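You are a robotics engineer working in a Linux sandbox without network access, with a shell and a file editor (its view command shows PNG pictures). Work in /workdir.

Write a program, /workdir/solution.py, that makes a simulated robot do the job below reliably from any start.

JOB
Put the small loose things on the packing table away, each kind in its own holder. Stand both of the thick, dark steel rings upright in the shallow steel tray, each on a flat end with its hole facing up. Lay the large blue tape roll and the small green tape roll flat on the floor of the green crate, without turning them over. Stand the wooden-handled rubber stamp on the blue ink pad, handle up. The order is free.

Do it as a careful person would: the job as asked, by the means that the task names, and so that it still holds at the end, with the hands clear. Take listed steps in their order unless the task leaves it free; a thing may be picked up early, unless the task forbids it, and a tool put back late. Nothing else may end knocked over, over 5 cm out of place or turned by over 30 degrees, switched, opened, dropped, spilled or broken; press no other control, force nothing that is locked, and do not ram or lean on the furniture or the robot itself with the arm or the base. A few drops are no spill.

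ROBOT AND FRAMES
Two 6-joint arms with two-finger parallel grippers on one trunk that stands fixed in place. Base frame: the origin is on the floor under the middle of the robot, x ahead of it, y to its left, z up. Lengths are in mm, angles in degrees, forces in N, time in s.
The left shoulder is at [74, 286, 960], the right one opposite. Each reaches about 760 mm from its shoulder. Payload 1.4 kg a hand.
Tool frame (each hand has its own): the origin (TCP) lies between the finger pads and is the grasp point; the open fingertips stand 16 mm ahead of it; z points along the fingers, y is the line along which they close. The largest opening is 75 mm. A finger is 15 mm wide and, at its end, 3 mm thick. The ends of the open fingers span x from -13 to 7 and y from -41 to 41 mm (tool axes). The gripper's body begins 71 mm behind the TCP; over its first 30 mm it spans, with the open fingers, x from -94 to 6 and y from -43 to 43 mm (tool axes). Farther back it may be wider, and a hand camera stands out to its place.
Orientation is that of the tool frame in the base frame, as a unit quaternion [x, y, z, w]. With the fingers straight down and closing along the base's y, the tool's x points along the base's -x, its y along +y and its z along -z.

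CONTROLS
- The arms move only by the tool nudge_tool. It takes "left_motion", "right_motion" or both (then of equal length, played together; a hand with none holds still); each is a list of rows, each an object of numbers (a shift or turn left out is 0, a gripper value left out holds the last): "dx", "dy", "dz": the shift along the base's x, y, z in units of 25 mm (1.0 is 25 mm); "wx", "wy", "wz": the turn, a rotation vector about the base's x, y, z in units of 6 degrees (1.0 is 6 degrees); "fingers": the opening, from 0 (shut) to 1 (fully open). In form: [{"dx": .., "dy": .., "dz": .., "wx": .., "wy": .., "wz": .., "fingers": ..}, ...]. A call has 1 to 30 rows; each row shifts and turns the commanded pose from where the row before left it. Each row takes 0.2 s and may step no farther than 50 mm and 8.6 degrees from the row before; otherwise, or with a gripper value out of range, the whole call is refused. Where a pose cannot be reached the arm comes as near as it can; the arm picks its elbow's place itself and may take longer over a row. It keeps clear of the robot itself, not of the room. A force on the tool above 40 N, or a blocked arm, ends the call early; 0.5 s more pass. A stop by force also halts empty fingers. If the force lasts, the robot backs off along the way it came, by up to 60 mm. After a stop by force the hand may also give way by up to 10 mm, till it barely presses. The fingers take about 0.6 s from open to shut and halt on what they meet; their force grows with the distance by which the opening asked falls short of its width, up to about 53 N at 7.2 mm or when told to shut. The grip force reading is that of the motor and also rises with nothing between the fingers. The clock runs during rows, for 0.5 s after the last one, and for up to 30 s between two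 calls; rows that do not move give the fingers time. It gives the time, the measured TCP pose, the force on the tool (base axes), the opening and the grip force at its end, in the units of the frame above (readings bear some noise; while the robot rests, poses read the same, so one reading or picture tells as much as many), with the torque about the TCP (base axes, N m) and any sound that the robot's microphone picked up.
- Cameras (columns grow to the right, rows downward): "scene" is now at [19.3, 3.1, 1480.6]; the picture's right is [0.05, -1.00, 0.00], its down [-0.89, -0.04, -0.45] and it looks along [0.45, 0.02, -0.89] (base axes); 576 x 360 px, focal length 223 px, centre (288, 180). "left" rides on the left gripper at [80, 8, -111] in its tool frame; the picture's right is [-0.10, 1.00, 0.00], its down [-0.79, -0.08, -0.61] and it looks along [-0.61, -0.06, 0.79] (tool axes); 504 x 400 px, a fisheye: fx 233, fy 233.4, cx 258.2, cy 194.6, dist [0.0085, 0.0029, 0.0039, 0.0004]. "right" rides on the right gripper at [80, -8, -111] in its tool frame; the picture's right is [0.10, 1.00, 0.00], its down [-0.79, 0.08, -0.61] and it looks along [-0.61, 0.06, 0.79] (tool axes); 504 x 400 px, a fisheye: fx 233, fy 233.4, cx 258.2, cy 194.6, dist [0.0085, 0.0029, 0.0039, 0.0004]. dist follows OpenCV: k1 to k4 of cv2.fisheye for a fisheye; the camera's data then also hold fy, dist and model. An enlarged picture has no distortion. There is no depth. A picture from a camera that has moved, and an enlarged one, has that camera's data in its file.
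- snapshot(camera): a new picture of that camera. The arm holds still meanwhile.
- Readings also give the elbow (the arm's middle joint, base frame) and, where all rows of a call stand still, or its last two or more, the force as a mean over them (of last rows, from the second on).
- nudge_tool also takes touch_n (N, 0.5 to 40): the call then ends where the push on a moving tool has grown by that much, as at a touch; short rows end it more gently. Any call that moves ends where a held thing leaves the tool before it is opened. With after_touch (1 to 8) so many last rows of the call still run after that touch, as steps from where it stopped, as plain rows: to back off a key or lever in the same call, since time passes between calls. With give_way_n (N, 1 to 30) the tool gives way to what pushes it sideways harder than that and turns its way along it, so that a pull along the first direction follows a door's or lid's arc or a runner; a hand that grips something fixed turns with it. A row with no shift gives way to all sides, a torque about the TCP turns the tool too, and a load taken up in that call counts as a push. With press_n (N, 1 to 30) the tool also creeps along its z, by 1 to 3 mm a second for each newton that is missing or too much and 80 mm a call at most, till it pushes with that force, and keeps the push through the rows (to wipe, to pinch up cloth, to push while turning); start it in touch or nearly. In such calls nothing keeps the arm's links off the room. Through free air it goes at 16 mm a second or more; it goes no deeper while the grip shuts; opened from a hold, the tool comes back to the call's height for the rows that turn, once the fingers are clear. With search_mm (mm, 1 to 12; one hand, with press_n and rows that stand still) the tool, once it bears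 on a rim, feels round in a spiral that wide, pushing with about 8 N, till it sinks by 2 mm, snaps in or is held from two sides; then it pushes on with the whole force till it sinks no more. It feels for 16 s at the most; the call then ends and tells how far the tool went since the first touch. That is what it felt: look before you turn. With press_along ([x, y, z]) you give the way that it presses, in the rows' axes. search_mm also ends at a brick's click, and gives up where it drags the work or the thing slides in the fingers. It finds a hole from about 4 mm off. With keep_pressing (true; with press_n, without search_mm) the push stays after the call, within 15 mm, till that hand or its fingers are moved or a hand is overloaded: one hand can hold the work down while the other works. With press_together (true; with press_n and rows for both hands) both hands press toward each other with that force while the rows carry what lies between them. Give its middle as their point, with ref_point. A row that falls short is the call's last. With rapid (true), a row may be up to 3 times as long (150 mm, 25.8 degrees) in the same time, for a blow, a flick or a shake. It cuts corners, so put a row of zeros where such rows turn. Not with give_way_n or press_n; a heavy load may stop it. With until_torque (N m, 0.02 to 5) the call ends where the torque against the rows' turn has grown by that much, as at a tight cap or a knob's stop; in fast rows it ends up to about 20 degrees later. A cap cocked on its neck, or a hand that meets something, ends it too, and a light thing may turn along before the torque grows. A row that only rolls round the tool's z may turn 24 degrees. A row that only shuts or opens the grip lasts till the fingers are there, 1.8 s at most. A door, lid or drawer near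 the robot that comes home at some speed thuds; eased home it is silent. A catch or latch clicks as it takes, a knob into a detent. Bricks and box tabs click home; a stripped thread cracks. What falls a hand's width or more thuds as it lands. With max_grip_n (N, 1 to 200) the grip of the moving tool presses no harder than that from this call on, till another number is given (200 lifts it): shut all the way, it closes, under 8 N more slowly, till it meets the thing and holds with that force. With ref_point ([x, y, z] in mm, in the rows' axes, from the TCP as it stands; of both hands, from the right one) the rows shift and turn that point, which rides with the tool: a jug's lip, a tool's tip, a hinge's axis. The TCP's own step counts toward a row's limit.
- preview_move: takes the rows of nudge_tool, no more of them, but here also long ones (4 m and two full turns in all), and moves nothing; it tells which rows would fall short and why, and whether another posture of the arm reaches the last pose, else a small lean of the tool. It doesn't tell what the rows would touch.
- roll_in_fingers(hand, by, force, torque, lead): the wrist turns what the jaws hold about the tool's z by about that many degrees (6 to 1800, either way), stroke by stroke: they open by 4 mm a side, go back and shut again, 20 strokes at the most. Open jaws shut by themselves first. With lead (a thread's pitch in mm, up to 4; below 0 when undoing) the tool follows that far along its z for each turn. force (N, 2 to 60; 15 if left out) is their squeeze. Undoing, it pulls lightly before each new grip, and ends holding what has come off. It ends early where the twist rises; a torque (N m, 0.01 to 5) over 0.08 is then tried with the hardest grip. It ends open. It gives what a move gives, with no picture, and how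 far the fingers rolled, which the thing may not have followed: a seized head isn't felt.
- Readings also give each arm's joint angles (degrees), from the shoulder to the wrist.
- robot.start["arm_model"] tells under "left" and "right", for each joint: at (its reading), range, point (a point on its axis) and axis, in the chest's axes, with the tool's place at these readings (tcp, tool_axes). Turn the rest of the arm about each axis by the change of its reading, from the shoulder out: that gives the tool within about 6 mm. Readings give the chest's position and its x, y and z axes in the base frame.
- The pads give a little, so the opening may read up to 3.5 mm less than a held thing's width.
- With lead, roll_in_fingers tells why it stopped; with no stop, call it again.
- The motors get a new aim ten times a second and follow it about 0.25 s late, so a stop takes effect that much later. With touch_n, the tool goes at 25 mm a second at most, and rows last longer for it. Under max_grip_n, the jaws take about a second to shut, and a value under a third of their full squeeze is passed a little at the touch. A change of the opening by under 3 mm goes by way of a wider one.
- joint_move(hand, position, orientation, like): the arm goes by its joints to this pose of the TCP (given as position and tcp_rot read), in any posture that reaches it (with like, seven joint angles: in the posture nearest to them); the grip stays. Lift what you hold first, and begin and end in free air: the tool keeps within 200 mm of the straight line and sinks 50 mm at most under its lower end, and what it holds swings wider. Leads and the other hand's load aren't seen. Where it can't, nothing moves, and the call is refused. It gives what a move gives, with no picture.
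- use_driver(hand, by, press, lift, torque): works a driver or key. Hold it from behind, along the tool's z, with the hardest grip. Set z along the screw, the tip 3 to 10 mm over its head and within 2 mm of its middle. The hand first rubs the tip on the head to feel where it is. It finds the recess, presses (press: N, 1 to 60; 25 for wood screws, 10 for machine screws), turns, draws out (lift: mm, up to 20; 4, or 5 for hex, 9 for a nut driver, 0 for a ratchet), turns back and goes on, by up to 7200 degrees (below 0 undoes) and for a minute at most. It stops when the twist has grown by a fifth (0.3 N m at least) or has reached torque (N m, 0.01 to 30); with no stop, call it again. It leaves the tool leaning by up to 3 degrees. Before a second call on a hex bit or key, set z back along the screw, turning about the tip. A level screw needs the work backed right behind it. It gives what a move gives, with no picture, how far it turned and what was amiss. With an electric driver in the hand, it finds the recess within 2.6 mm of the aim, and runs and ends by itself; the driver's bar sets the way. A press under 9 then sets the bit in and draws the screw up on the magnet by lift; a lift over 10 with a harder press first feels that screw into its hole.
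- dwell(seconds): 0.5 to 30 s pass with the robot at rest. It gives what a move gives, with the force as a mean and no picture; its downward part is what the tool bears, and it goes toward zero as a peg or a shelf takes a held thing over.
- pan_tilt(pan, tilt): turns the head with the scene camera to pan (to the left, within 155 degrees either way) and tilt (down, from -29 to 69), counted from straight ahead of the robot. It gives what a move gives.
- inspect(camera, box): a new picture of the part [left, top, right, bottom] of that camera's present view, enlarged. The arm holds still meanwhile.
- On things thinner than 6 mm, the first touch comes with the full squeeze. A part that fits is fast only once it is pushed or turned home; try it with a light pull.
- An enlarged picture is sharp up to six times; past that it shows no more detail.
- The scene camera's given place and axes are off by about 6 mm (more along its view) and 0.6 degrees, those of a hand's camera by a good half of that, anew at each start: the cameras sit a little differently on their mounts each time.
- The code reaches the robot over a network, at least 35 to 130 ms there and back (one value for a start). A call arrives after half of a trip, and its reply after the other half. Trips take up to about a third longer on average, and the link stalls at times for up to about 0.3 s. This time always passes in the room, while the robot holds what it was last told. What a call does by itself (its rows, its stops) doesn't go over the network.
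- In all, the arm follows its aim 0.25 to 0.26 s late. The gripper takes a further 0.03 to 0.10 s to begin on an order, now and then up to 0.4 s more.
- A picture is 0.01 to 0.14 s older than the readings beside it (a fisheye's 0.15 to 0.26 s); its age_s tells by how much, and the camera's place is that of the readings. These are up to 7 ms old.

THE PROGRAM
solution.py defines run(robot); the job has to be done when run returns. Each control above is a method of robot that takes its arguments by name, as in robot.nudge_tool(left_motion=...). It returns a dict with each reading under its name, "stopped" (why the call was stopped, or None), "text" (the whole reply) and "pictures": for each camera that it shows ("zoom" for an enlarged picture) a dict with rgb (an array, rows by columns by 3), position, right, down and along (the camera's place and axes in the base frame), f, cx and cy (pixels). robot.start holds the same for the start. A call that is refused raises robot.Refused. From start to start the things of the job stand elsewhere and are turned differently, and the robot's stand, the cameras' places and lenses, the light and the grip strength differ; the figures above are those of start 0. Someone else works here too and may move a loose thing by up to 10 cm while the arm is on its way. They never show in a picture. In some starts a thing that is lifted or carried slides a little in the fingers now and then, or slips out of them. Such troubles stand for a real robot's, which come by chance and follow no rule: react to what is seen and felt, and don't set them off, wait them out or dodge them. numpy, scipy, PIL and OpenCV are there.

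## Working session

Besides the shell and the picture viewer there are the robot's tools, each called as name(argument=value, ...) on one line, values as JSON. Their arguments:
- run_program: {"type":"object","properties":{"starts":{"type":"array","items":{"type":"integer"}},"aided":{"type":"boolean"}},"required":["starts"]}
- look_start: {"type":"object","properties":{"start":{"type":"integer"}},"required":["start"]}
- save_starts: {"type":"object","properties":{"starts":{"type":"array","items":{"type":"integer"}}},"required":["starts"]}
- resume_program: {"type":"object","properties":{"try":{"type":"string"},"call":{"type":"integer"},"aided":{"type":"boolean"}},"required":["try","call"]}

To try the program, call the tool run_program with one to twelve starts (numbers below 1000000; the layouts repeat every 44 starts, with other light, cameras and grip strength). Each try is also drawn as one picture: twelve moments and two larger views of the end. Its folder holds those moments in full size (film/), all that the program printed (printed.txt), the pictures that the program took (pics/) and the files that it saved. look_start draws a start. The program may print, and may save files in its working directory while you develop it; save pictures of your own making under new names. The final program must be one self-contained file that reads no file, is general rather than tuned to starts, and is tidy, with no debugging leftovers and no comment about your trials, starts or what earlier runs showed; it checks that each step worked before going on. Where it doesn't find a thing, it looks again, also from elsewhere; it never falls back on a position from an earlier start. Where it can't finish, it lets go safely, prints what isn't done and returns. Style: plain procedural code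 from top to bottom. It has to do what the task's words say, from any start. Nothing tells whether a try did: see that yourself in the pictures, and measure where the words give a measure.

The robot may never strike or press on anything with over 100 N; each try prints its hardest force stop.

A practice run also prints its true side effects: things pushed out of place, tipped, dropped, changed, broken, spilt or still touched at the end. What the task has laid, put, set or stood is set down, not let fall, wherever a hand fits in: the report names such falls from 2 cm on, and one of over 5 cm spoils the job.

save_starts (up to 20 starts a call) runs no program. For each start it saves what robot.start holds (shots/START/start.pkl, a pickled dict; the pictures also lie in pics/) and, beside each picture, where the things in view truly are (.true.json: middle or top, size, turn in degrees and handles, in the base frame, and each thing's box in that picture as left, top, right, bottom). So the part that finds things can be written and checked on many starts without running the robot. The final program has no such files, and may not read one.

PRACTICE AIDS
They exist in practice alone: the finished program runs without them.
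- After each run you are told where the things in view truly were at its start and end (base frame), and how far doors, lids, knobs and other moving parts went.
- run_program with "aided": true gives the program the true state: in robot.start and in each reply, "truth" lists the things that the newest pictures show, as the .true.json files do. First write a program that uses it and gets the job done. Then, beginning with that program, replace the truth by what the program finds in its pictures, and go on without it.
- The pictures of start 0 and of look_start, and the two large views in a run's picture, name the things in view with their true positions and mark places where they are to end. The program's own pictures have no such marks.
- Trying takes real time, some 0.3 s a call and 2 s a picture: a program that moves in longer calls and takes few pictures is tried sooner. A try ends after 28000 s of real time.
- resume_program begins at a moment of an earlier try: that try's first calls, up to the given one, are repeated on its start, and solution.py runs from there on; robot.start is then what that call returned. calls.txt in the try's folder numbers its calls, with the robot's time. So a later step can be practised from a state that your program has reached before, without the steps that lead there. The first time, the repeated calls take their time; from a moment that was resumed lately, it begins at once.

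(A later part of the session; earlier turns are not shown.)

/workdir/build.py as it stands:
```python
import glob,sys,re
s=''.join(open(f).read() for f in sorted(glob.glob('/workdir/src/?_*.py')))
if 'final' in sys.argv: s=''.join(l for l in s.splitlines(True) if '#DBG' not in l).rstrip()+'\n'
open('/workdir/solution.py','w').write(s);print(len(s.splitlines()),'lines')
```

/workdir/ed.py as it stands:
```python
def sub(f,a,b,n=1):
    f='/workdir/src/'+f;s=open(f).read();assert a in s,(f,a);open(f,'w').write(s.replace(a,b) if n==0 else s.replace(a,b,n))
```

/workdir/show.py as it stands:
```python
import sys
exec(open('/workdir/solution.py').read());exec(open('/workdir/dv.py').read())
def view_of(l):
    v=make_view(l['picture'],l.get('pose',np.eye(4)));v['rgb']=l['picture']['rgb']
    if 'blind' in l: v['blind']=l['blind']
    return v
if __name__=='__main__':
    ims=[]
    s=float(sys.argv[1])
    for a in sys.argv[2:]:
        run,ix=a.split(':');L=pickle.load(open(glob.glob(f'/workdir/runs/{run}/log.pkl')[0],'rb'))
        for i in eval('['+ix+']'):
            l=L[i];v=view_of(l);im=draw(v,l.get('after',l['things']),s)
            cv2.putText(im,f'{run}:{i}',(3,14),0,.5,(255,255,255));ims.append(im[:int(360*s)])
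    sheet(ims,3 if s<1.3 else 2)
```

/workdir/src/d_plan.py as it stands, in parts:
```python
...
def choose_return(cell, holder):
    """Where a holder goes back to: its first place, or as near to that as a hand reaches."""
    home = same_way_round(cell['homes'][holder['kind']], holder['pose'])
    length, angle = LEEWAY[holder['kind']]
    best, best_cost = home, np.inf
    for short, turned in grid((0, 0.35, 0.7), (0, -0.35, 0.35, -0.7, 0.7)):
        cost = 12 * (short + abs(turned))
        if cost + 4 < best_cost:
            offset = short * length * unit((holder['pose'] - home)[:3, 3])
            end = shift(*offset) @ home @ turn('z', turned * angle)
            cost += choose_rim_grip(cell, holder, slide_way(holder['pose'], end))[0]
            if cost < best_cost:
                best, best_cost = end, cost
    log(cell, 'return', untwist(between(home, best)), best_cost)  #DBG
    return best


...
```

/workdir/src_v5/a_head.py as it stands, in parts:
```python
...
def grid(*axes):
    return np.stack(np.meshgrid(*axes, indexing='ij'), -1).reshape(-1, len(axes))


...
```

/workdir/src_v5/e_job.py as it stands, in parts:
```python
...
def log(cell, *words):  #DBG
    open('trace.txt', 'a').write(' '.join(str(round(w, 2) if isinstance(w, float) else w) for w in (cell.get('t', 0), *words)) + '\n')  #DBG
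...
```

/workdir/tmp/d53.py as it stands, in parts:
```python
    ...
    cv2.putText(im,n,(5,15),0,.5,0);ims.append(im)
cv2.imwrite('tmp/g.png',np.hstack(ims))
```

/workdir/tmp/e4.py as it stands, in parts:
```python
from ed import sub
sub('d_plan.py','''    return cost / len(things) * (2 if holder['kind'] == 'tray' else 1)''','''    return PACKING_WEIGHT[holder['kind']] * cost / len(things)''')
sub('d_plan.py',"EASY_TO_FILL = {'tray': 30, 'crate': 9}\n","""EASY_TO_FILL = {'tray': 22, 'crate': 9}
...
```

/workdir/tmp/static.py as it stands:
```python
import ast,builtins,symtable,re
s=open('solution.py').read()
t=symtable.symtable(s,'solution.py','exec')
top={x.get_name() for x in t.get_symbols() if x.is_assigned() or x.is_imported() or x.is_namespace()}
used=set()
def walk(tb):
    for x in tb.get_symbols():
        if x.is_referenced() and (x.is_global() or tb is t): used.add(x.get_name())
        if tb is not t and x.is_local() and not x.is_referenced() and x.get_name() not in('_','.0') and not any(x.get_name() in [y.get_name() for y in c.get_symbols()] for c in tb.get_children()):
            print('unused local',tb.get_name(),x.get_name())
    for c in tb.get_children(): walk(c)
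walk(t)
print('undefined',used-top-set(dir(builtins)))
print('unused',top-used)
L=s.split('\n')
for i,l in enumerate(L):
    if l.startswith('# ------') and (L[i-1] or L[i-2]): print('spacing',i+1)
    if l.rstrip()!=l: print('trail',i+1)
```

```bash
cd /workdir && rm -rf src_v5 && cp -r src src_v5 && for s in 41 85 129 173 217 261; do echo == $s; grep -E "SLIDE tray|slid 2|SETBACK|TEXT|unsettled|STOP|CARRY bush|holder" runs/043_start$s/trace.txt | awk '$1<330' | sed 's/np.float64//g; s/  */ /g' | cut -c1-100; done; python3 build.py final; python3 tmp/static.py | grep -v "unused local"; awk 'length>100' solution.py; grep -n "log(\|pickle\|print(" solution.py; cp solution.py tmp/final_candidate2.py
```

```text
== 41
93.3 CARRY bush None 5.79
144.9 SLIDE tray [788. 131.9] 22.75 [576.7 114.4] 43.44 [-78.1 65.2 29.3]
170.9 slid 2.5 [ 1.7 0.1 1.2 0.2 -0.1 -0.2] [ 4.2 -1.3 -2. ]
175.6 holder [ 3.1 0.2 0. 0. 0. -0.9] vs predicted [ 3.2 0.3 1.5 0.3 0.1 -0.8]
175.6 CARRY bush tray 2.87
217.7 CARRY bush tray 3.48
248.8 unsettled [ 5.1 3. 2.5 -0.5 0.5 0.3]
266.3 SLIDE tray [583.1 115.9] 20.93 [759.1 131.1] 15.27 [-78.5 63. 29.3]
287.9 slid 2.7 [ 0.7 -6. -4.6 0.5 0.4 0.4] [-9.8 1.6 2.1]
293.2 holder [-5.4 -8. 0. 0. 0. -0.3] vs predicted [-0.5 -1.1 -1.8 0. -0.4 0.3]
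315.1 SETBACK the green tape roll has been moved
== 85
89.5 CARRY bush None 5.74
117.4 unsettled [-2.1 -0. -2.4 0. -0. -0. ]
149.1 SLIDE tray [789.1 130.8] 22.47 [577.4 112.8] 41.31 [-78.1 65.2 29.3]
179.6 slid 2.3 [ 0.3 0.6 2.6 0.1 -0.1 0.1] [ 0.9 -0.3 -3. ]
184.1 holder [ 4.6 1.9 0. 0. 0. -0.5] vs predicted [ 2.9 1.5 1.8 -0. 0.1 -0.4]
184.1 CARRY bush tray 2.74
214.4 unsettled [-1.3 0.2 -1.2 0.1 -0.1 0. ]
228.2 CARRY bush tray 1.16
272.5 SLIDE tray [584.4 113.2] 21.5 [759.7 129.5] 15.28 [-78.5 63. 29.3]
296.5 slid 2.5 [-1.5 -3.3 -2.7 0. 0.2 0.2] [-10. 1.4 2.6]
301.4 holder [-1.5 -3.9 0. 0. 0. 0.3] vs predicted [ 0. -0.5 -2.4 -0.2 -0.2 0.4]
== 129
92.7 CARRY bush None 5.77
144.0 SLIDE tray [783.5 127.9] 22.53 [572.6 110.7] 38.69 [-78.1 65.2 29.3]
169.0 slid 2.7 [ 1.6 1.8 1. 0.1 -0.3 -0.1] [ 1.7 0.4 -2.5]
173.5 holder [3.9 4.2 0. 0. 0. 0.1] vs predicted [4. 2.6 1.2 0.2 0.3 0.1]
173.5 CARRY bush tray 2.55
214.4 CARRY bush tray 3.44
242.1 unsettled [ 3.6 2.3 1.6 -0.1 0.2 0.2]
255.5 SLIDE tray [576.6 115.5] 21.78 [755.1 127.5] 11.87 [-61.5 63. 29.3]
276.1 slid 2.7 [ 2.1 -4.1 -6.4 0.5 1. 0.6] [-5.4 -0.2 2.3]
281.8 holder [-7.3 -6.6 0. 0. 0. 0.1] vs predicted [ 0.3 -1.8 -1.1 -0.2 -1. 0.8]
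== 173
94.5 CARRY bush None 5.79
147.8 SLIDE tray [780.4 125.2] 22.85 [570.5 107.9] 39.79 [-78.1 65.2 29.3]
173.8 slid 2.7 [ 0.4 -0.6 3.1 0. -0.1 0.1] [ 3.9 -0.8 -3.5]
178.4 holder [ 5.9 -0.9 0. 0. 0. -0.7] vs predicted [ 3.7 -0.1 2.2 -0. 0.1 -0.7]
178.4 CARRY bush tray 2.94
215.0 CARRY bush tray 3.3
255.3 SLIDE tray [577.6 107.8] 21.13 [752.6 124.8] 9.46 [-61.5 63. 29.3]
278.4 slid 2.7 [ 1.2 -5.3 -3.5 0.6 0.7 0.1] [-8.9 1.3 1.9]
284.1 holder [-4.3 -9.1 0. 0. 0. 0.1] vs predicted [ 0.1 -3.1 -0.9 0.3 -0.7 0.6]
== 217
93.5 CARRY bush None 5.85
145.8 SLIDE tray [789.6 130.6] 23.23 [578.6 112.5] 42.16 [-78.1 65.2 29.3]
169.8 slid 2.7 [ 0.6 0. 1.5 0.1 -0.4 -0.1] [ 5. -0.8 -3.9]
174.3 holder [ 4.8 0.2 0. 0. 0. -0.7] vs predicted [ 3.9 0.4 0.6 0.2 0.4 -0.6]
174.3 CARRY bush tray 2.93
213.6 CARRY bush tray 3.24
243.1 unsettled [-2.6 0.4 -2.4 0.1 -0.3 -0.1]
260.0 SLIDE tray [584.5 112.7] 21.81 [761.2 128.8] 15.25 [-78.5 63. 29.3]
280.9 slid 2.7 [ 2.1 -2.8 -4.3 0.4 0.5 0.4] [-8.8 0.5 1.6]
285.8 holder [-5.3 -4.4 0. 0. 0. -1.1] vs predicted [ 0.3 -0.9 -0.4 -0. -0.5 -0.6]
== 261
92.1 CARRY bush None 5.85
144.4 SLIDE tray [787.7 128.9] 22.76 [576.3 111.1] 42.02 [-78.1 65.2 29.3]
170.6 unsettled [-2.5 -0. -1.4 -0. -0.1 -0. ]
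179.7 slid 2.6 [1.2 1.1 0.1 0.1 0.4 0.4] [ 3.7 -0.5 0.6]
184.3 holder [ 3. 1.7 0. 0. 0. -0.9] vs predicted [ 4.2 0.9 1.8 -0.2 -0.4 -0.6]
184.3 CARRY bush tray 2.63
211.2 unsettled [-0.1 -1. -0. 0.2 -0.4 -0. ]
225.0 CARRY bush tray 3.54
252.6 unsettled [-2.3 -1.3 -1. 0.2 -0.5 -0.3]
267.4 SLIDE tray [577.7 111. ] 21.49 [758.7 127.5] 13.0 [-61.5 63. 29.3]
288.1 slid 2.6 [ 1.7 -5. -5.4 0.6 0.6 0.4] [-8. 1.5 0.8]
293.4 holder [-6.3 -7.5 0. 0. 0. -0.2] vs predicted [ 0.2 -1.6 -1.5 0.1 -0.6 0.5]
1714 lines
undefined set()
unused {'run'}
1712:        print('Not done: %s. Last trouble: %s.' % (', '.join(unfinished(cell)), cell['trouble']))
1714:        print('Everything is put away.')
```

```bash
cd /workdir && PYTHONPATH=. python3 - <<'E'
from ed import sub
sub('d_plan.py',"grid((0, 0.35, 0.7), (0, -0.35, 0.35, -0.7, 0.7))","grid((0, 0.3, 0.6), (0, -0.35, 0.35, -0.7, 0.7))")
import glob,random
tried={int(f.split('start')[1]) for f in glob.glob('runs/*_start*')}
hard=[]
for s in (766906,49714,521170,440968,91189,394830,16919,470097,361663,257774,395328,482032,244301,188481,243590,788844,524172,700460):
    if s%44 not in hard: hard.append(s%44)
rest=[l for l in range(44) if l not in hard]
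random.seed(5);random.shuffle(rest)
out=[]
for l in hard+rest:
    while True:
        s=random.randrange(100,22000)*44+l
        if s not in tried: break
    out.append(s)
print(len(hard));[print(out[k:k+12],[s%44 for s in out[k:k+12]]) for k in range(0,44,12)]
E
python3 build.py
```

```text
16
[234506, 108146, 204502, 895312, 894629, 645762, 187067, 195053, 6979, 12078, 306404, 315052] [30, 38, 34, 0, 21, 18, 23, 1, 27, 22, 32, 12]
[243509, 244449, 421482, 456612, 291155, 781876, 906551, 299644, 266303, 288258, 556951, 435201] [13, 29, 6, 24, 7, 40, 19, 4, 15, 14, 43, 41]
[35481, 525168, 602622, 243681, 214481, 384767, 98332, 482861, 438864, 873931, 849474, 9260] [17, 28, 42, 9, 25, 31, 36, 5, 8, 3, 10, 20]
[863678, 491594, 99607, 451301, 516752, 445715, 697543, 459701] [2, 26, 35, 37, 16, 39, 11, 33]
1770 lines
```

run_program(starts=[234506,108146,204502,895312,894629,645762,187067,195053,6979,12078,306404,315052])

```text
start 234506: the program ran to its end; ended at 507 s after 222 calls; force stops 0; side effects: none; picture: runs/044_start234506/film.png
truly, at the start (base frame, mm): steel bush middle [503.0, -350.0, 765.0], turned 171.0 degrees; steel tray top [691.0, -332.0, 753.0], turned 17.0 degrees; steel bush middle [374.0, -98.0, 765.0], turned -88.0 degrees; masking tape middle [396.0, 5.0, 762.0], turned -6.0 degrees; bright green crate top [727.0, -46.0, 759.0], turned 178.0 degrees; insulating tape middle [409.0, 162.0, 759.0], turned 110.0 degrees; rubber stamp middle [431.0, 364.0, 789.0], turned 139.0 degrees; ink pad top [652.0, 236.0, 764.0], turned -65.0 degrees
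truly, at the end (base frame, mm): steel bush middle [646.0, -345.0, 769.0], turned -158.0 degrees; steel tray top [691.0, -332.0, 753.0], turned 17.0 degrees; steel bush middle [719.0, -327.0, 769.0], turned -142.0 degrees; masking tape middle [784.0, -64.0, 771.0], turned 27.0 degrees; bright green crate top [719.0, -41.0, 759.0], turned 179.0 degrees; rubber stamp middle [653.0, 235.0, 803.0], turned 117.0 degrees; ink pad top [652.0, 236.0, 764.0], turned -65.0 degrees
Setback: the blue tape roll has been moved
Setback: the fingers did not get round the crate
Everything is put away.

start 108146: the program ran to its end; ended at 388 s after 180 calls; force stops 0; side effects: none; picture: runs/044_start108146/film.png
truly, at the start (base frame, mm): steel bush middle [334.0, -221.0, 765.0], turned -169.0 degrees; steel tray top [530.0, -251.0, 753.0], turned 180.0 degrees; steel bush middle [319.0, -109.0, 765.0], turned -132.0 degrees; masking tape middle [366.0, 7.0, 762.0], turned -75.0 degrees; bright green crate top [675.0, 5.0, 759.0], turned 24.0 degrees; insulating tape middle [358.0, 122.0, 759.0], turned -89.0 degrees; rubber stamp middle [339.0, 222.0, 789.0], turned 105.0 degrees; ink pad top [479.0, 229.0, 764.0], turned -4.0 degrees; steel tray middle [530.0, -251.0, 762.0], turned 180.0 degrees; ink pad middle [482.0, 265.0, 758.0], turned -4.0 degrees; bright green crate middle [675.0, 5.0, 815.0], turned 24.0 degrees
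truly, at the end (base frame, mm): steel bush middle [483.0, -253.0, 769.0], turned 171.0 degrees; steel tray top [530.0, -252.0, 753.0], turned -180.0 degrees; steel bush middle [578.0, -253.0, 769.0], turned -173.0 degrees; masking tape middle [717.0, 17.0, 771.0], turned -59.0 degrees; bright green crate top [669.0, -2.0, 759.0], turned 23.0 degrees; insulating tape middle [610.0, -30.0, 768.0], turned -157.0 degrees; rubber stamp middle [481.0, 231.0, 803.0], turned 179.0 degrees; ink pad top [479.0, 229.0, 764.0], turned -4.0 degrees
Everything is put away.

start 204502: the program ran to its end; ended at 355 s after 156 calls; force stops 0; side effects: none; picture: runs/044_start204502/film.png
truly, at the start (base frame, mm): steel bush middle [323.0, -270.0, 765.0], turned 172.0 degrees; steel tray top [517.0, -259.0, 753.0], turned -12.0 degrees; steel bush middle [441.0, -123.0, 765.0], turned 8.0 degrees; masking tape middle [312.0, -62.0, 762.0], turned 75.0 degrees; insulating tape middle [370.0, 96.0, 759.0], turned 83.0 degrees; rubber stamp middle [285.0, 218.0, 789.0], turned 122.0 degrees; ink pad top [429.0, 254.0, 764.0], turned -22.0 degrees; ink pad middle [442.0, 288.0, 758.0], turned -22.0 degrees; bright green crate middle [597.0, 22.0, 815.0], turned 95.0 degrees; steel tray middle [517.0, -259.0, 762.0], turned -12.0 degrees
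truly, at the end (base frame, mm): steel bush middle [563.0, -270.0, 769.0], turned 160.0 degrees; steel tray top [517.0, -259.0, 753.0], turned -12.0 degrees; steel bush middle [477.0, -251.0, 769.0], turned -143.0 degrees; masking tape middle [563.0, 77.0, 771.0], turned 80.0 degrees; bright green crate top [575.0, 24.0, 759.0], turned 95.0 degrees; insulating tape middle [583.0, -42.0, 768.0], turned 37.0 degrees; rubber stamp middle [431.0, 255.0, 803.0], turned 159.0 degrees; ink pad top [429.0, 254.0, 764.0], turned -22.0 degrees
Everything is put away.

start 895312: the program ran to its end; ended at 430 s after 202 calls; force stops 0; side effects: none; picture: runs/044_start895312/film.png
truly, at the start (base frame, mm): steel bush middle [554.0, -372.0, 765.0], turned -2.0 degrees; steel tray top [669.0, -397.0, 753.0], turned 96.0 degrees; steel bush middle [424.0, -326.0, 765.0], turned 70.0 degrees; masking tape middle [428.0, -163.0, 762.0], turned -69.0 degrees; bright green crate top [686.0, -141.0, 759.0], turned 168.0 degrees; insulating tape middle [390.0, -43.0, 759.0], turned 171.0 degrees; rubber stamp middle [386.0, 107.0, 789.0], turned -153.0 degrees; ink pad top [686.0, 195.0, 764.0], turned 65.0 degrees
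truly, at the end (base frame, mm): steel bush middle [650.0, -368.0, 769.0], turned 4.0 degrees; steel tray top [669.0, -397.0, 753.0], turned 96.0 degrees; steel bush middle [661.0, -446.0, 769.0], turned 76.0 degrees; masking tape middle [729.0, -139.0, 771.0], turned 96.0 degrees; bright green crate top [681.0, -132.0, 759.0], turned 169.0 degrees; insulating tape middle [616.0, -118.0, 768.0], turned 10.0 degrees; rubber stamp middle [685.0, 196.0, 803.0], turned -115.0 degrees; ink pad top [686.0, 195.0, 764.0], turned 65.0 degrees
Everything is put away.

start 894629: the program ran to its end; ended at 417 s after 191 calls; force stops 0; side effects: none; picture: runs/044_start894629/film.png
truly, at the start (base frame, mm): steel bush middle [404.0, -346.0, 765.0], turned -132.0 degrees; steel tray top [644.0, -392.0, 753.0], turned 149.0 degrees; steel bush middle [341.0, -155.0, 765.0], turned 119.0 degrees; masking tape middle [426.0, -50.0, 762.0], turned 180.0 degrees; insulating tape middle [406.0, 174.0, 759.0], turned 6.0 degrees; rubber stamp middle [390.0, 320.0, 789.0], turned -31.0 degrees; ink pad top [590.0, 183.0, 764.0], turned 33.0 degrees; bright green crate middle [616.0, -50.0, 815.0], turned -90.0 degrees; ink pad middle [570.0, 214.0, 758.0], turned 33.0 degrees
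truly, at the end (base frame, mm): steel bush middle [606.0, -367.0, 769.0], turned -152.0 degrees; steel tray top [644.0, -392.0, 753.0], turned 149.0 degrees; steel bush middle [668.0, -408.0, 769.0], turned 18.0 degrees; masking tape middle [607.0, 9.0, 771.0], turned 113.0 degrees; bright green crate top [608.0, -45.0, 759.0], turned -89.0 degrees; insulating tape middle [611.0, -117.0, 768.0], turned -24.0 degrees; rubber stamp middle [594.0, 182.0, 803.0], turned 33.0 degrees; ink pad top [590.0, 183.0, 764.0], turned 33.0 degrees
Everything is put away.

start 645762: the program ran to its end; ended at 469 s after 230 calls; force stops 0; side effects: none; picture: runs/044_start645762/film.png
truly, at the start (base frame, mm): steel bush middle [475.0, -326.0, 765.0], turned 24.0 degrees; steel tray top [625.0, -273.0, 753.0], turned 77.0 degrees; steel bush middle [415.0, -135.0, 765.0], turned -6.0 degrees; masking tape middle [451.0, 6.0, 762.0], turned 174.0 degrees; insulating tape middle [477.0, 262.0, 759.0], turned -113.0 degrees; rubber stamp middle [446.0, 399.0, 789.0], turned 30.0 degrees; ink pad top [587.0, 314.0, 764.0], turned -113.0 degrees; ink pad middle [620.0, 300.0, 758.0], turned -113.0 degrees; bright green crate middle [631.0, 50.0, 815.0], turned -90.0 degrees; steel tray middle [625.0, -273.0, 762.0], turned 77.0 degrees
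truly, at the end (base frame, mm): steel bush middle [606.0, -297.0, 769.0], turned 21.0 degrees; steel tray top [625.0, -273.0, 753.0], turned 77.0 degrees; steel bush middle [649.0, -232.0, 769.0], turned 3.0 degrees; masking tape middle [646.0, 97.0, 771.0], turned 64.0 degrees; bright green crate top [623.0, 47.0, 759.0], turned -91.0 degrees; insulating tape middle [631.0, -22.0, 768.0], turned -124.0 degrees; rubber stamp middle [586.0, 314.0, 803.0], turned 67.0 degrees; ink pad top [587.0, 314.0, 764.0], turned -113.0 degrees
Setback: stopped in row 10 (right hand): the held thing left the tool; the commanded pose is now the measured one
Setback: stopped in row 11 (right hand): the held thing left the tool; the commanded pose is now the measured one
Everything is put away.

start 187067: the program ran to its end; ended at 287 s after 135 calls; force stops 0; side effects: none; picture: runs/044_start187067/film.png
truly, at the start (base frame, mm): steel bush middle [365.0, -263.0, 765.0], turned 57.0 degrees; steel tray top [635.0, -246.0, 753.0], turned 37.0 degrees; steel bush middle [347.0, -94.0, 765.0], turned 127.0 degrees; masking tape middle [372.0, 67.0, 762.0], turned 27.0 degrees; insulating tape middle [357.0, 220.0, 759.0], turned -38.0 degrees; rubber stamp middle [408.0, 314.0, 789.0], turned -39.0 degrees; bright green crate middle [570.0, 82.0, 815.0], turned -90.0 degrees; steel tray middle [635.0, -246.0, 762.0], turned 37.0 degrees; ink pad middle [562.0, 339.0, 758.0], turned 107.0 degrees
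truly, at the end (base frame, mm): steel bush middle [596.0, -275.0, 769.0], turned 87.0 degrees; steel tray top [635.0, -246.0, 753.0], turned 37.0 degrees; steel bush middle [663.0, -228.0, 769.0], turned 134.0 degrees; masking tape middle [552.0, 16.0, 771.0], turned -5.0 degrees; rubber stamp middle [601.0, 349.0, 803.0], turned -72.0 degrees; ink pad top [597.0, 349.0, 764.0], turned 107.0 degrees
Everything is put away.

start 195053: the program ran to its end; ended at 406 s after 201 calls; force stops 0; side effects: none; picture: runs/044_start195053/film.png
truly, at the start (base frame, mm): steel bush middle [404.0, -412.0, 765.0], turned 154.0 degrees; steel tray top [608.0, -397.0, 753.0], turned 4.0 degrees; steel bush middle [382.0, -316.0, 765.0], turned 172.0 degrees; masking tape middle [393.0, -176.0, 762.0], turned 8.0 degrees; insulating tape middle [393.0, -28.0, 759.0], turned -6.0 degrees; rubber stamp middle [466.0, 45.0, 789.0], turned 72.0 degrees; ink pad top [675.0, 210.0, 764.0], turned 73.0 degrees; steel tray middle [608.0, -397.0, 762.0], turned 4.0 degrees; bright green crate middle [670.0, -95.0, 815.0], turned 173.0 degrees
truly, at the end (base frame, mm): steel bush middle [563.0, -401.0, 769.0], turned 177.0 degrees; steel tray top [608.0, -397.0, 753.0], turned 4.0 degrees; steel bush middle [638.0, -396.0, 769.0], turned 176.0 degrees; masking tape middle [700.0, -103.0, 771.0], turned 134.0 degrees; bright green crate top [667.0, -98.0, 759.0], turned 173.0 degrees; rubber stamp middle [674.0, 211.0, 803.0], turned 72.0 degrees; ink pad top [675.0, 210.0, 764.0], turned 73.0 degrees
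Everything is put away.

start 6979: the program ran to its end; ended at 318 s after 154 calls; force stops 0; side effects: none; picture: runs/044_start6979/film.png
truly, at the start (base frame, mm): steel bush middle [295.0, -380.0, 765.0], turned 180.0 degrees; steel tray top [452.0, -373.0, 753.0], turned 95.0 degrees; steel bush middle [329.0, -297.0, 765.0], turned -122.0 degrees; masking tape middle [314.0, -150.0, 762.0], turned -98.0 degrees; insulating tape middle [352.0, -6.0, 759.0], turned -10.0 degrees; rubber stamp middle [303.0, 191.0, 789.0], turned -114.0 degrees; ink pad top [465.0, 299.0, 764.0], turned -172.0 degrees; steel tray middle [452.0, -373.0, 762.0], turned 95.0 degrees; ink pad middle [470.0, 263.0, 758.0], turned -172.0 degrees; bright green crate middle [655.0, -66.0, 815.0], turned -111.0 degrees
truly, at the end (base frame, mm): steel bush middle [450.0, -344.0, 769.0], turned 116.0 degrees; steel tray top [452.0, -373.0, 753.0], turned 95.0 degrees; steel bush middle [455.0, -418.0, 769.0], turned 145.0 degrees; masking tape middle [651.0, -134.0, 771.0], turned 81.0 degrees; insulating tape middle [674.0, -28.0, 768.0], turned 8.0 degrees; rubber stamp middle [467.0, 298.0, 803.0], turned -172.0 degrees; ink pad top [465.0, 299.0, 764.0], turned -172.0 degrees; steel tray middle [452.0, -373.0, 762.0], turned 95.0 degrees
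Everything is put away.

start 12078: the program ran to its end; ended at 275 s after 133 calls; force stops 0; side effects: none; picture: runs/044_start12078/film.png
truly, at the start (base frame, mm): steel bush middle [298.0, -387.0, 765.0], turned -58.0 degrees; steel tray top [487.0, -431.0, 753.0], turned -13.0 degrees; steel bush middle [309.0, -307.0, 765.0], turned 175.0 degrees; masking tape middle [284.0, -182.0, 762.0], turned 97.0 degrees; insulating tape middle [289.0, 10.0, 759.0], turned 118.0 degrees; rubber stamp middle [292.0, 192.0, 789.0], turned 97.0 degrees; ink pad top [575.0, 125.0, 764.0], turned 45.0 degrees; steel tray middle [487.0, -431.0, 762.0], turned -13.0 degrees; ink pad middle [549.0, 151.0, 758.0], turned 45.0 degrees; bright green crate middle [588.0, -154.0, 815.0], turned 105.0 degrees
truly, at the end (base frame, mm): steel bush middle [446.0, -422.0, 769.0], turned -22.0 degrees; steel tray top [487.0, -431.0, 753.0], turned -13.0 degrees; steel bush middle [533.0, -443.0, 769.0], turned 155.0 degrees; masking tape middle [626.0, -213.0, 771.0], turned 173.0 degrees; bright green crate top [586.0, -154.0, 759.0], turned 106.0 degrees; insulating tape middle [570.0, -90.0, 768.0], turned 153.0 degrees; rubber stamp middle [577.0, 124.0, 803.0], turned 46.0 degrees; ink pad top [575.0, 125.0, 764.0], turned 45.0 degrees; steel tray middle [487.0, -431.0, 762.0], turned -13.0 degrees
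Everything is put away.

start 306404: the program ran to its end; ended at 349 s after 177 calls; force stops 0; side effects: none; picture: runs/044_start306404/film.png
truly, at the start (base frame, mm): steel bush middle [299.0, -347.0, 765.0], turned -63.0 degrees; steel tray top [458.0, -399.0, 753.0], turned 174.0 degrees; steel bush middle [360.0, -246.0, 765.0], turned -146.0 degrees; masking tape middle [314.0, -111.0, 762.0], turned 153.0 degrees; bright green crate top [625.0, -139.0, 759.0], turned 158.0 degrees; insulating tape middle [289.0, 35.0, 759.0], turned 148.0 degrees; rubber stamp middle [427.0, 151.0, 789.0], turned 126.0 degrees; ink pad top [638.0, 133.0, 764.0], turned 43.0 degrees; steel tray middle [458.0, -399.0, 762.0], turned 174.0 degrees; ink pad middle [613.0, 160.0, 758.0], turned 43.0 degrees; bright green crate middle [625.0, -139.0, 815.0], turned 158.0 degrees
truly, at the end (base frame, mm): steel bush middle [418.0, -397.0, 769.0], turned -59.0 degrees; steel tray top [458.0, -399.0, 753.0], turned 174.0 degrees; steel bush middle [502.0, -403.0, 769.0], turned -162.0 degrees; masking tape middle [652.0, -162.0, 771.0], turned -125.0 degrees; bright green crate top [619.0, -147.0, 759.0], turned 157.0 degrees; rubber stamp middle [626.0, 140.0, 803.0], turned 44.0 degrees; ink pad top [638.0, 133.0, 764.0], turned 43.0 degrees; steel tray middle [458.0, -399.0, 762.0], turned 174.0 degrees
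Setback: the green tape roll has been moved
Everything is put away.

start 315052: the program ran to its end; ended at 363 s after 169 calls; force stops 0; side effects: none; picture: runs/044_start315052/film.png
truly, at the start (base frame, mm): steel bush middle [352.0, -138.0, 765.0], turned -19.0 degrees; steel tray top [539.0, -251.0, 753.0], turned -77.0 degrees; steel bush middle [449.0, -41.0, 765.0], turned -71.0 degrees; masking tape middle [344.0, 33.0, 762.0], turned 179.0 degrees; insulating tape middle [342.0, 180.0, 759.0], turned -87.0 degrees; rubber stamp middle [492.0, 305.0, 789.0], turned -58.0 degrees; ink pad top [634.0, 299.0, 764.0], turned -2.0 degrees; bright green crate middle [602.0, 53.0, 815.0], turned -88.0 degrees; ink pad middle [635.0, 334.0, 758.0], turned -2.0 degrees; steel tray middle [539.0, -251.0, 762.0], turned -77.0 degrees
truly, at the end (base frame, mm): steel bush middle [531.0, -212.0, 769.0], turned -96.0 degrees; steel tray top [539.0, -251.0, 753.0], turned -77.0 degrees; steel bush middle [560.0, -277.0, 769.0], turned -65.0 degrees; masking tape middle [584.0, 97.0, 771.0], turned -152.0 degrees; bright green crate top [594.0, 48.0, 759.0], turned -89.0 degrees; insulating tape middle [598.0, -1.0, 768.0], turned -116.0 degrees; rubber stamp middle [640.0, 300.0, 803.0], turned -2.0 degrees; ink pad top [634.0, 299.0, 764.0], turned -2.0 degrees
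Everything is put away.
```

```bash
cd /workdir && cat > tmp/green.py <<'E'
import sys,pickle,glob,re
exec(open('show.py').read().split("if __name__")[0])
ims=[]
for run in sys.argv[1:]:
    L=pickle.load(open(f'runs/{run}/log.pkl','rb'));T=open(f'runs/{run}/trace.txt').read().splitlines()
    k=max(i for i,l in enumerate(T) if re.search(r' set (green|blue)',l));n=int(T[k-1].split()[2]) if ' look ' in T[k-1] else None
    im=np.ascontiguousarray(L[n]['picture']['rgb'][:300,60:440,::-1]);cv2.putText(im,run,(3,14),0,.5,(255,255,255));ims.append(im)
cv2.imwrite('tmp/g.png',np.hstack(ims))
E
OMP_NUM_THREADS=1 python3 tmp/green.py 044_start234506 044_start187067 044_start195053 044_start306404; grep -B9 -A3 "get round" runs/044_start234506/trace.txt | sed 's/np.float64//g; s/  */ /g' | cut -c1-170; grep -hE "TEXT" runs/044*/trace.txt | cut -c1-150; grep -E "return|holder" runs/044_start204502/trace.txt | cut -c1-120
```

```text
274.2 set blue [-1.3 0.7 0. ] 0.94 1.0
274.2 SLIDE crate [725.9 -58.2] 177.44 [ 502.2 -139.9] 3.83 [ 88.1 94. 120.8]
274.2 GRASP crate right [ 633.7 -148.2 870.8] (array([ 18.3, 52.4, 60.1, 27.6, 101.2, 17.3]), (43.177101037367095), (46.0675555815409))
288.4 look 29 right [ 634. -140.3 958.7] corr [ 1.6 5.3 -2.3 -0.5 -0.3 -0.2] cr0.9/1.0 tr0.6/0.7 bu0.6/0.9 bu1.0/0.9
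291.9 look 30 right [ 633.5 -147.5 906.8] corr [ 0.9 1. 0.7 -0. -0. -0.1] cr0.9/1.0 tr0.7/0.6 bu0.9/0.9 bu1.0/1.0
298.5 unsettled [-6.7 0.8 -2.5 -0.2 -0.8 0.3]
301.3 down [-7.6 1.6 -4.8 -0.3 -1. 0.2] [-0.6 0.7 1.5]
301.3 look 31 right [ 639.6 -146.9 880.3] corr [-1. -0.3 -0.5 -0. -0.1 0.1] cr0.8/1.0 tr0.6/0.7 bu0.7/0.9 bu1.0/0.9
301.3 error [3.5 0.7 9.5]
301.3 SETBACK the fingers did not get round the crate
312.4 survey 32 cr[728.3 -57.7]1.0/1.0 pa[685.3 238.7]0.8/0.9 tr[ 686.3 -347.4]1.0/0.8 bl[538.5 150. ]1.0/1.0 gr[409.2 151.5]1.0/1.0 st[651.6 223.5]1.0/0.8 bu[ 644.6 -361
312.4 station in place crate inf
312.4 station [-179.8 7.5] 10.42
291.2 TEXT 10 ['stopped in row 10 (right hand): the held thing left the tool; the commanded pose is now the measured one'] [ 3.5 61.9 52.9 81.  86.6  
320.6 TEXT 11 ['stopped in row 11 (right hand): the held thing left the tool; the commanded pose is now the measured one'] [ 2.9 59.9 57.  79.4 85.9  
196.4 holder [ 2.1 -3.5  0.   0.   0.   0.2] vs predicted [ 0.6  0.2 -0.4  0.2 -0.  -0. ]
```

View /workdir/tmp/g.png

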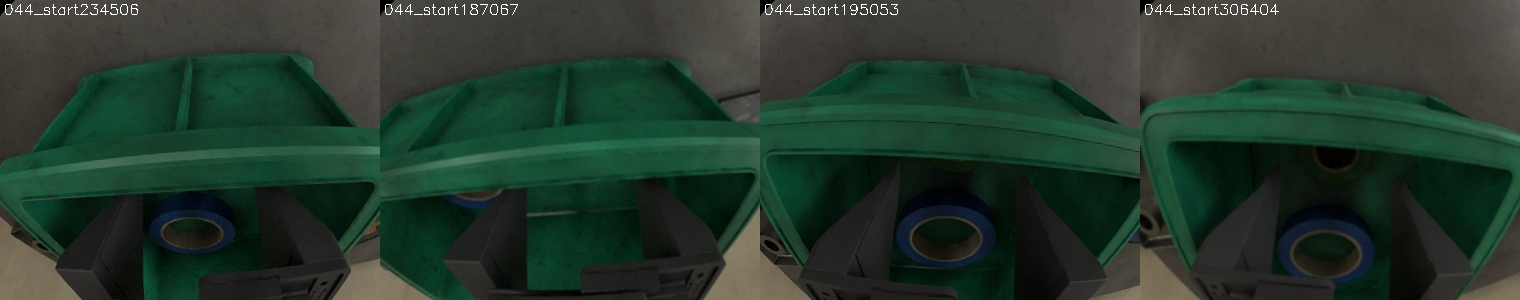

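```bash
cd /workdir && python3 build.py final && python3 tmp/static.py | grep -v "unused local"; awk 'length>100' solution.py; grep -n "log(\|pickle\|DBG" solution.py; wc -l solution.py; ls runs | tail -15
```

```text
1714 lines
undefined set()
unused {'run'}
1714 solution.py
043_start261
043_start41
043_start85
044_start108146
044_start12078
044_start187067
044_start195053
044_start204502
044_start234506
044_start306404
044_start315052
044_start645762
044_start6979
044_start894629
044_start895312
```

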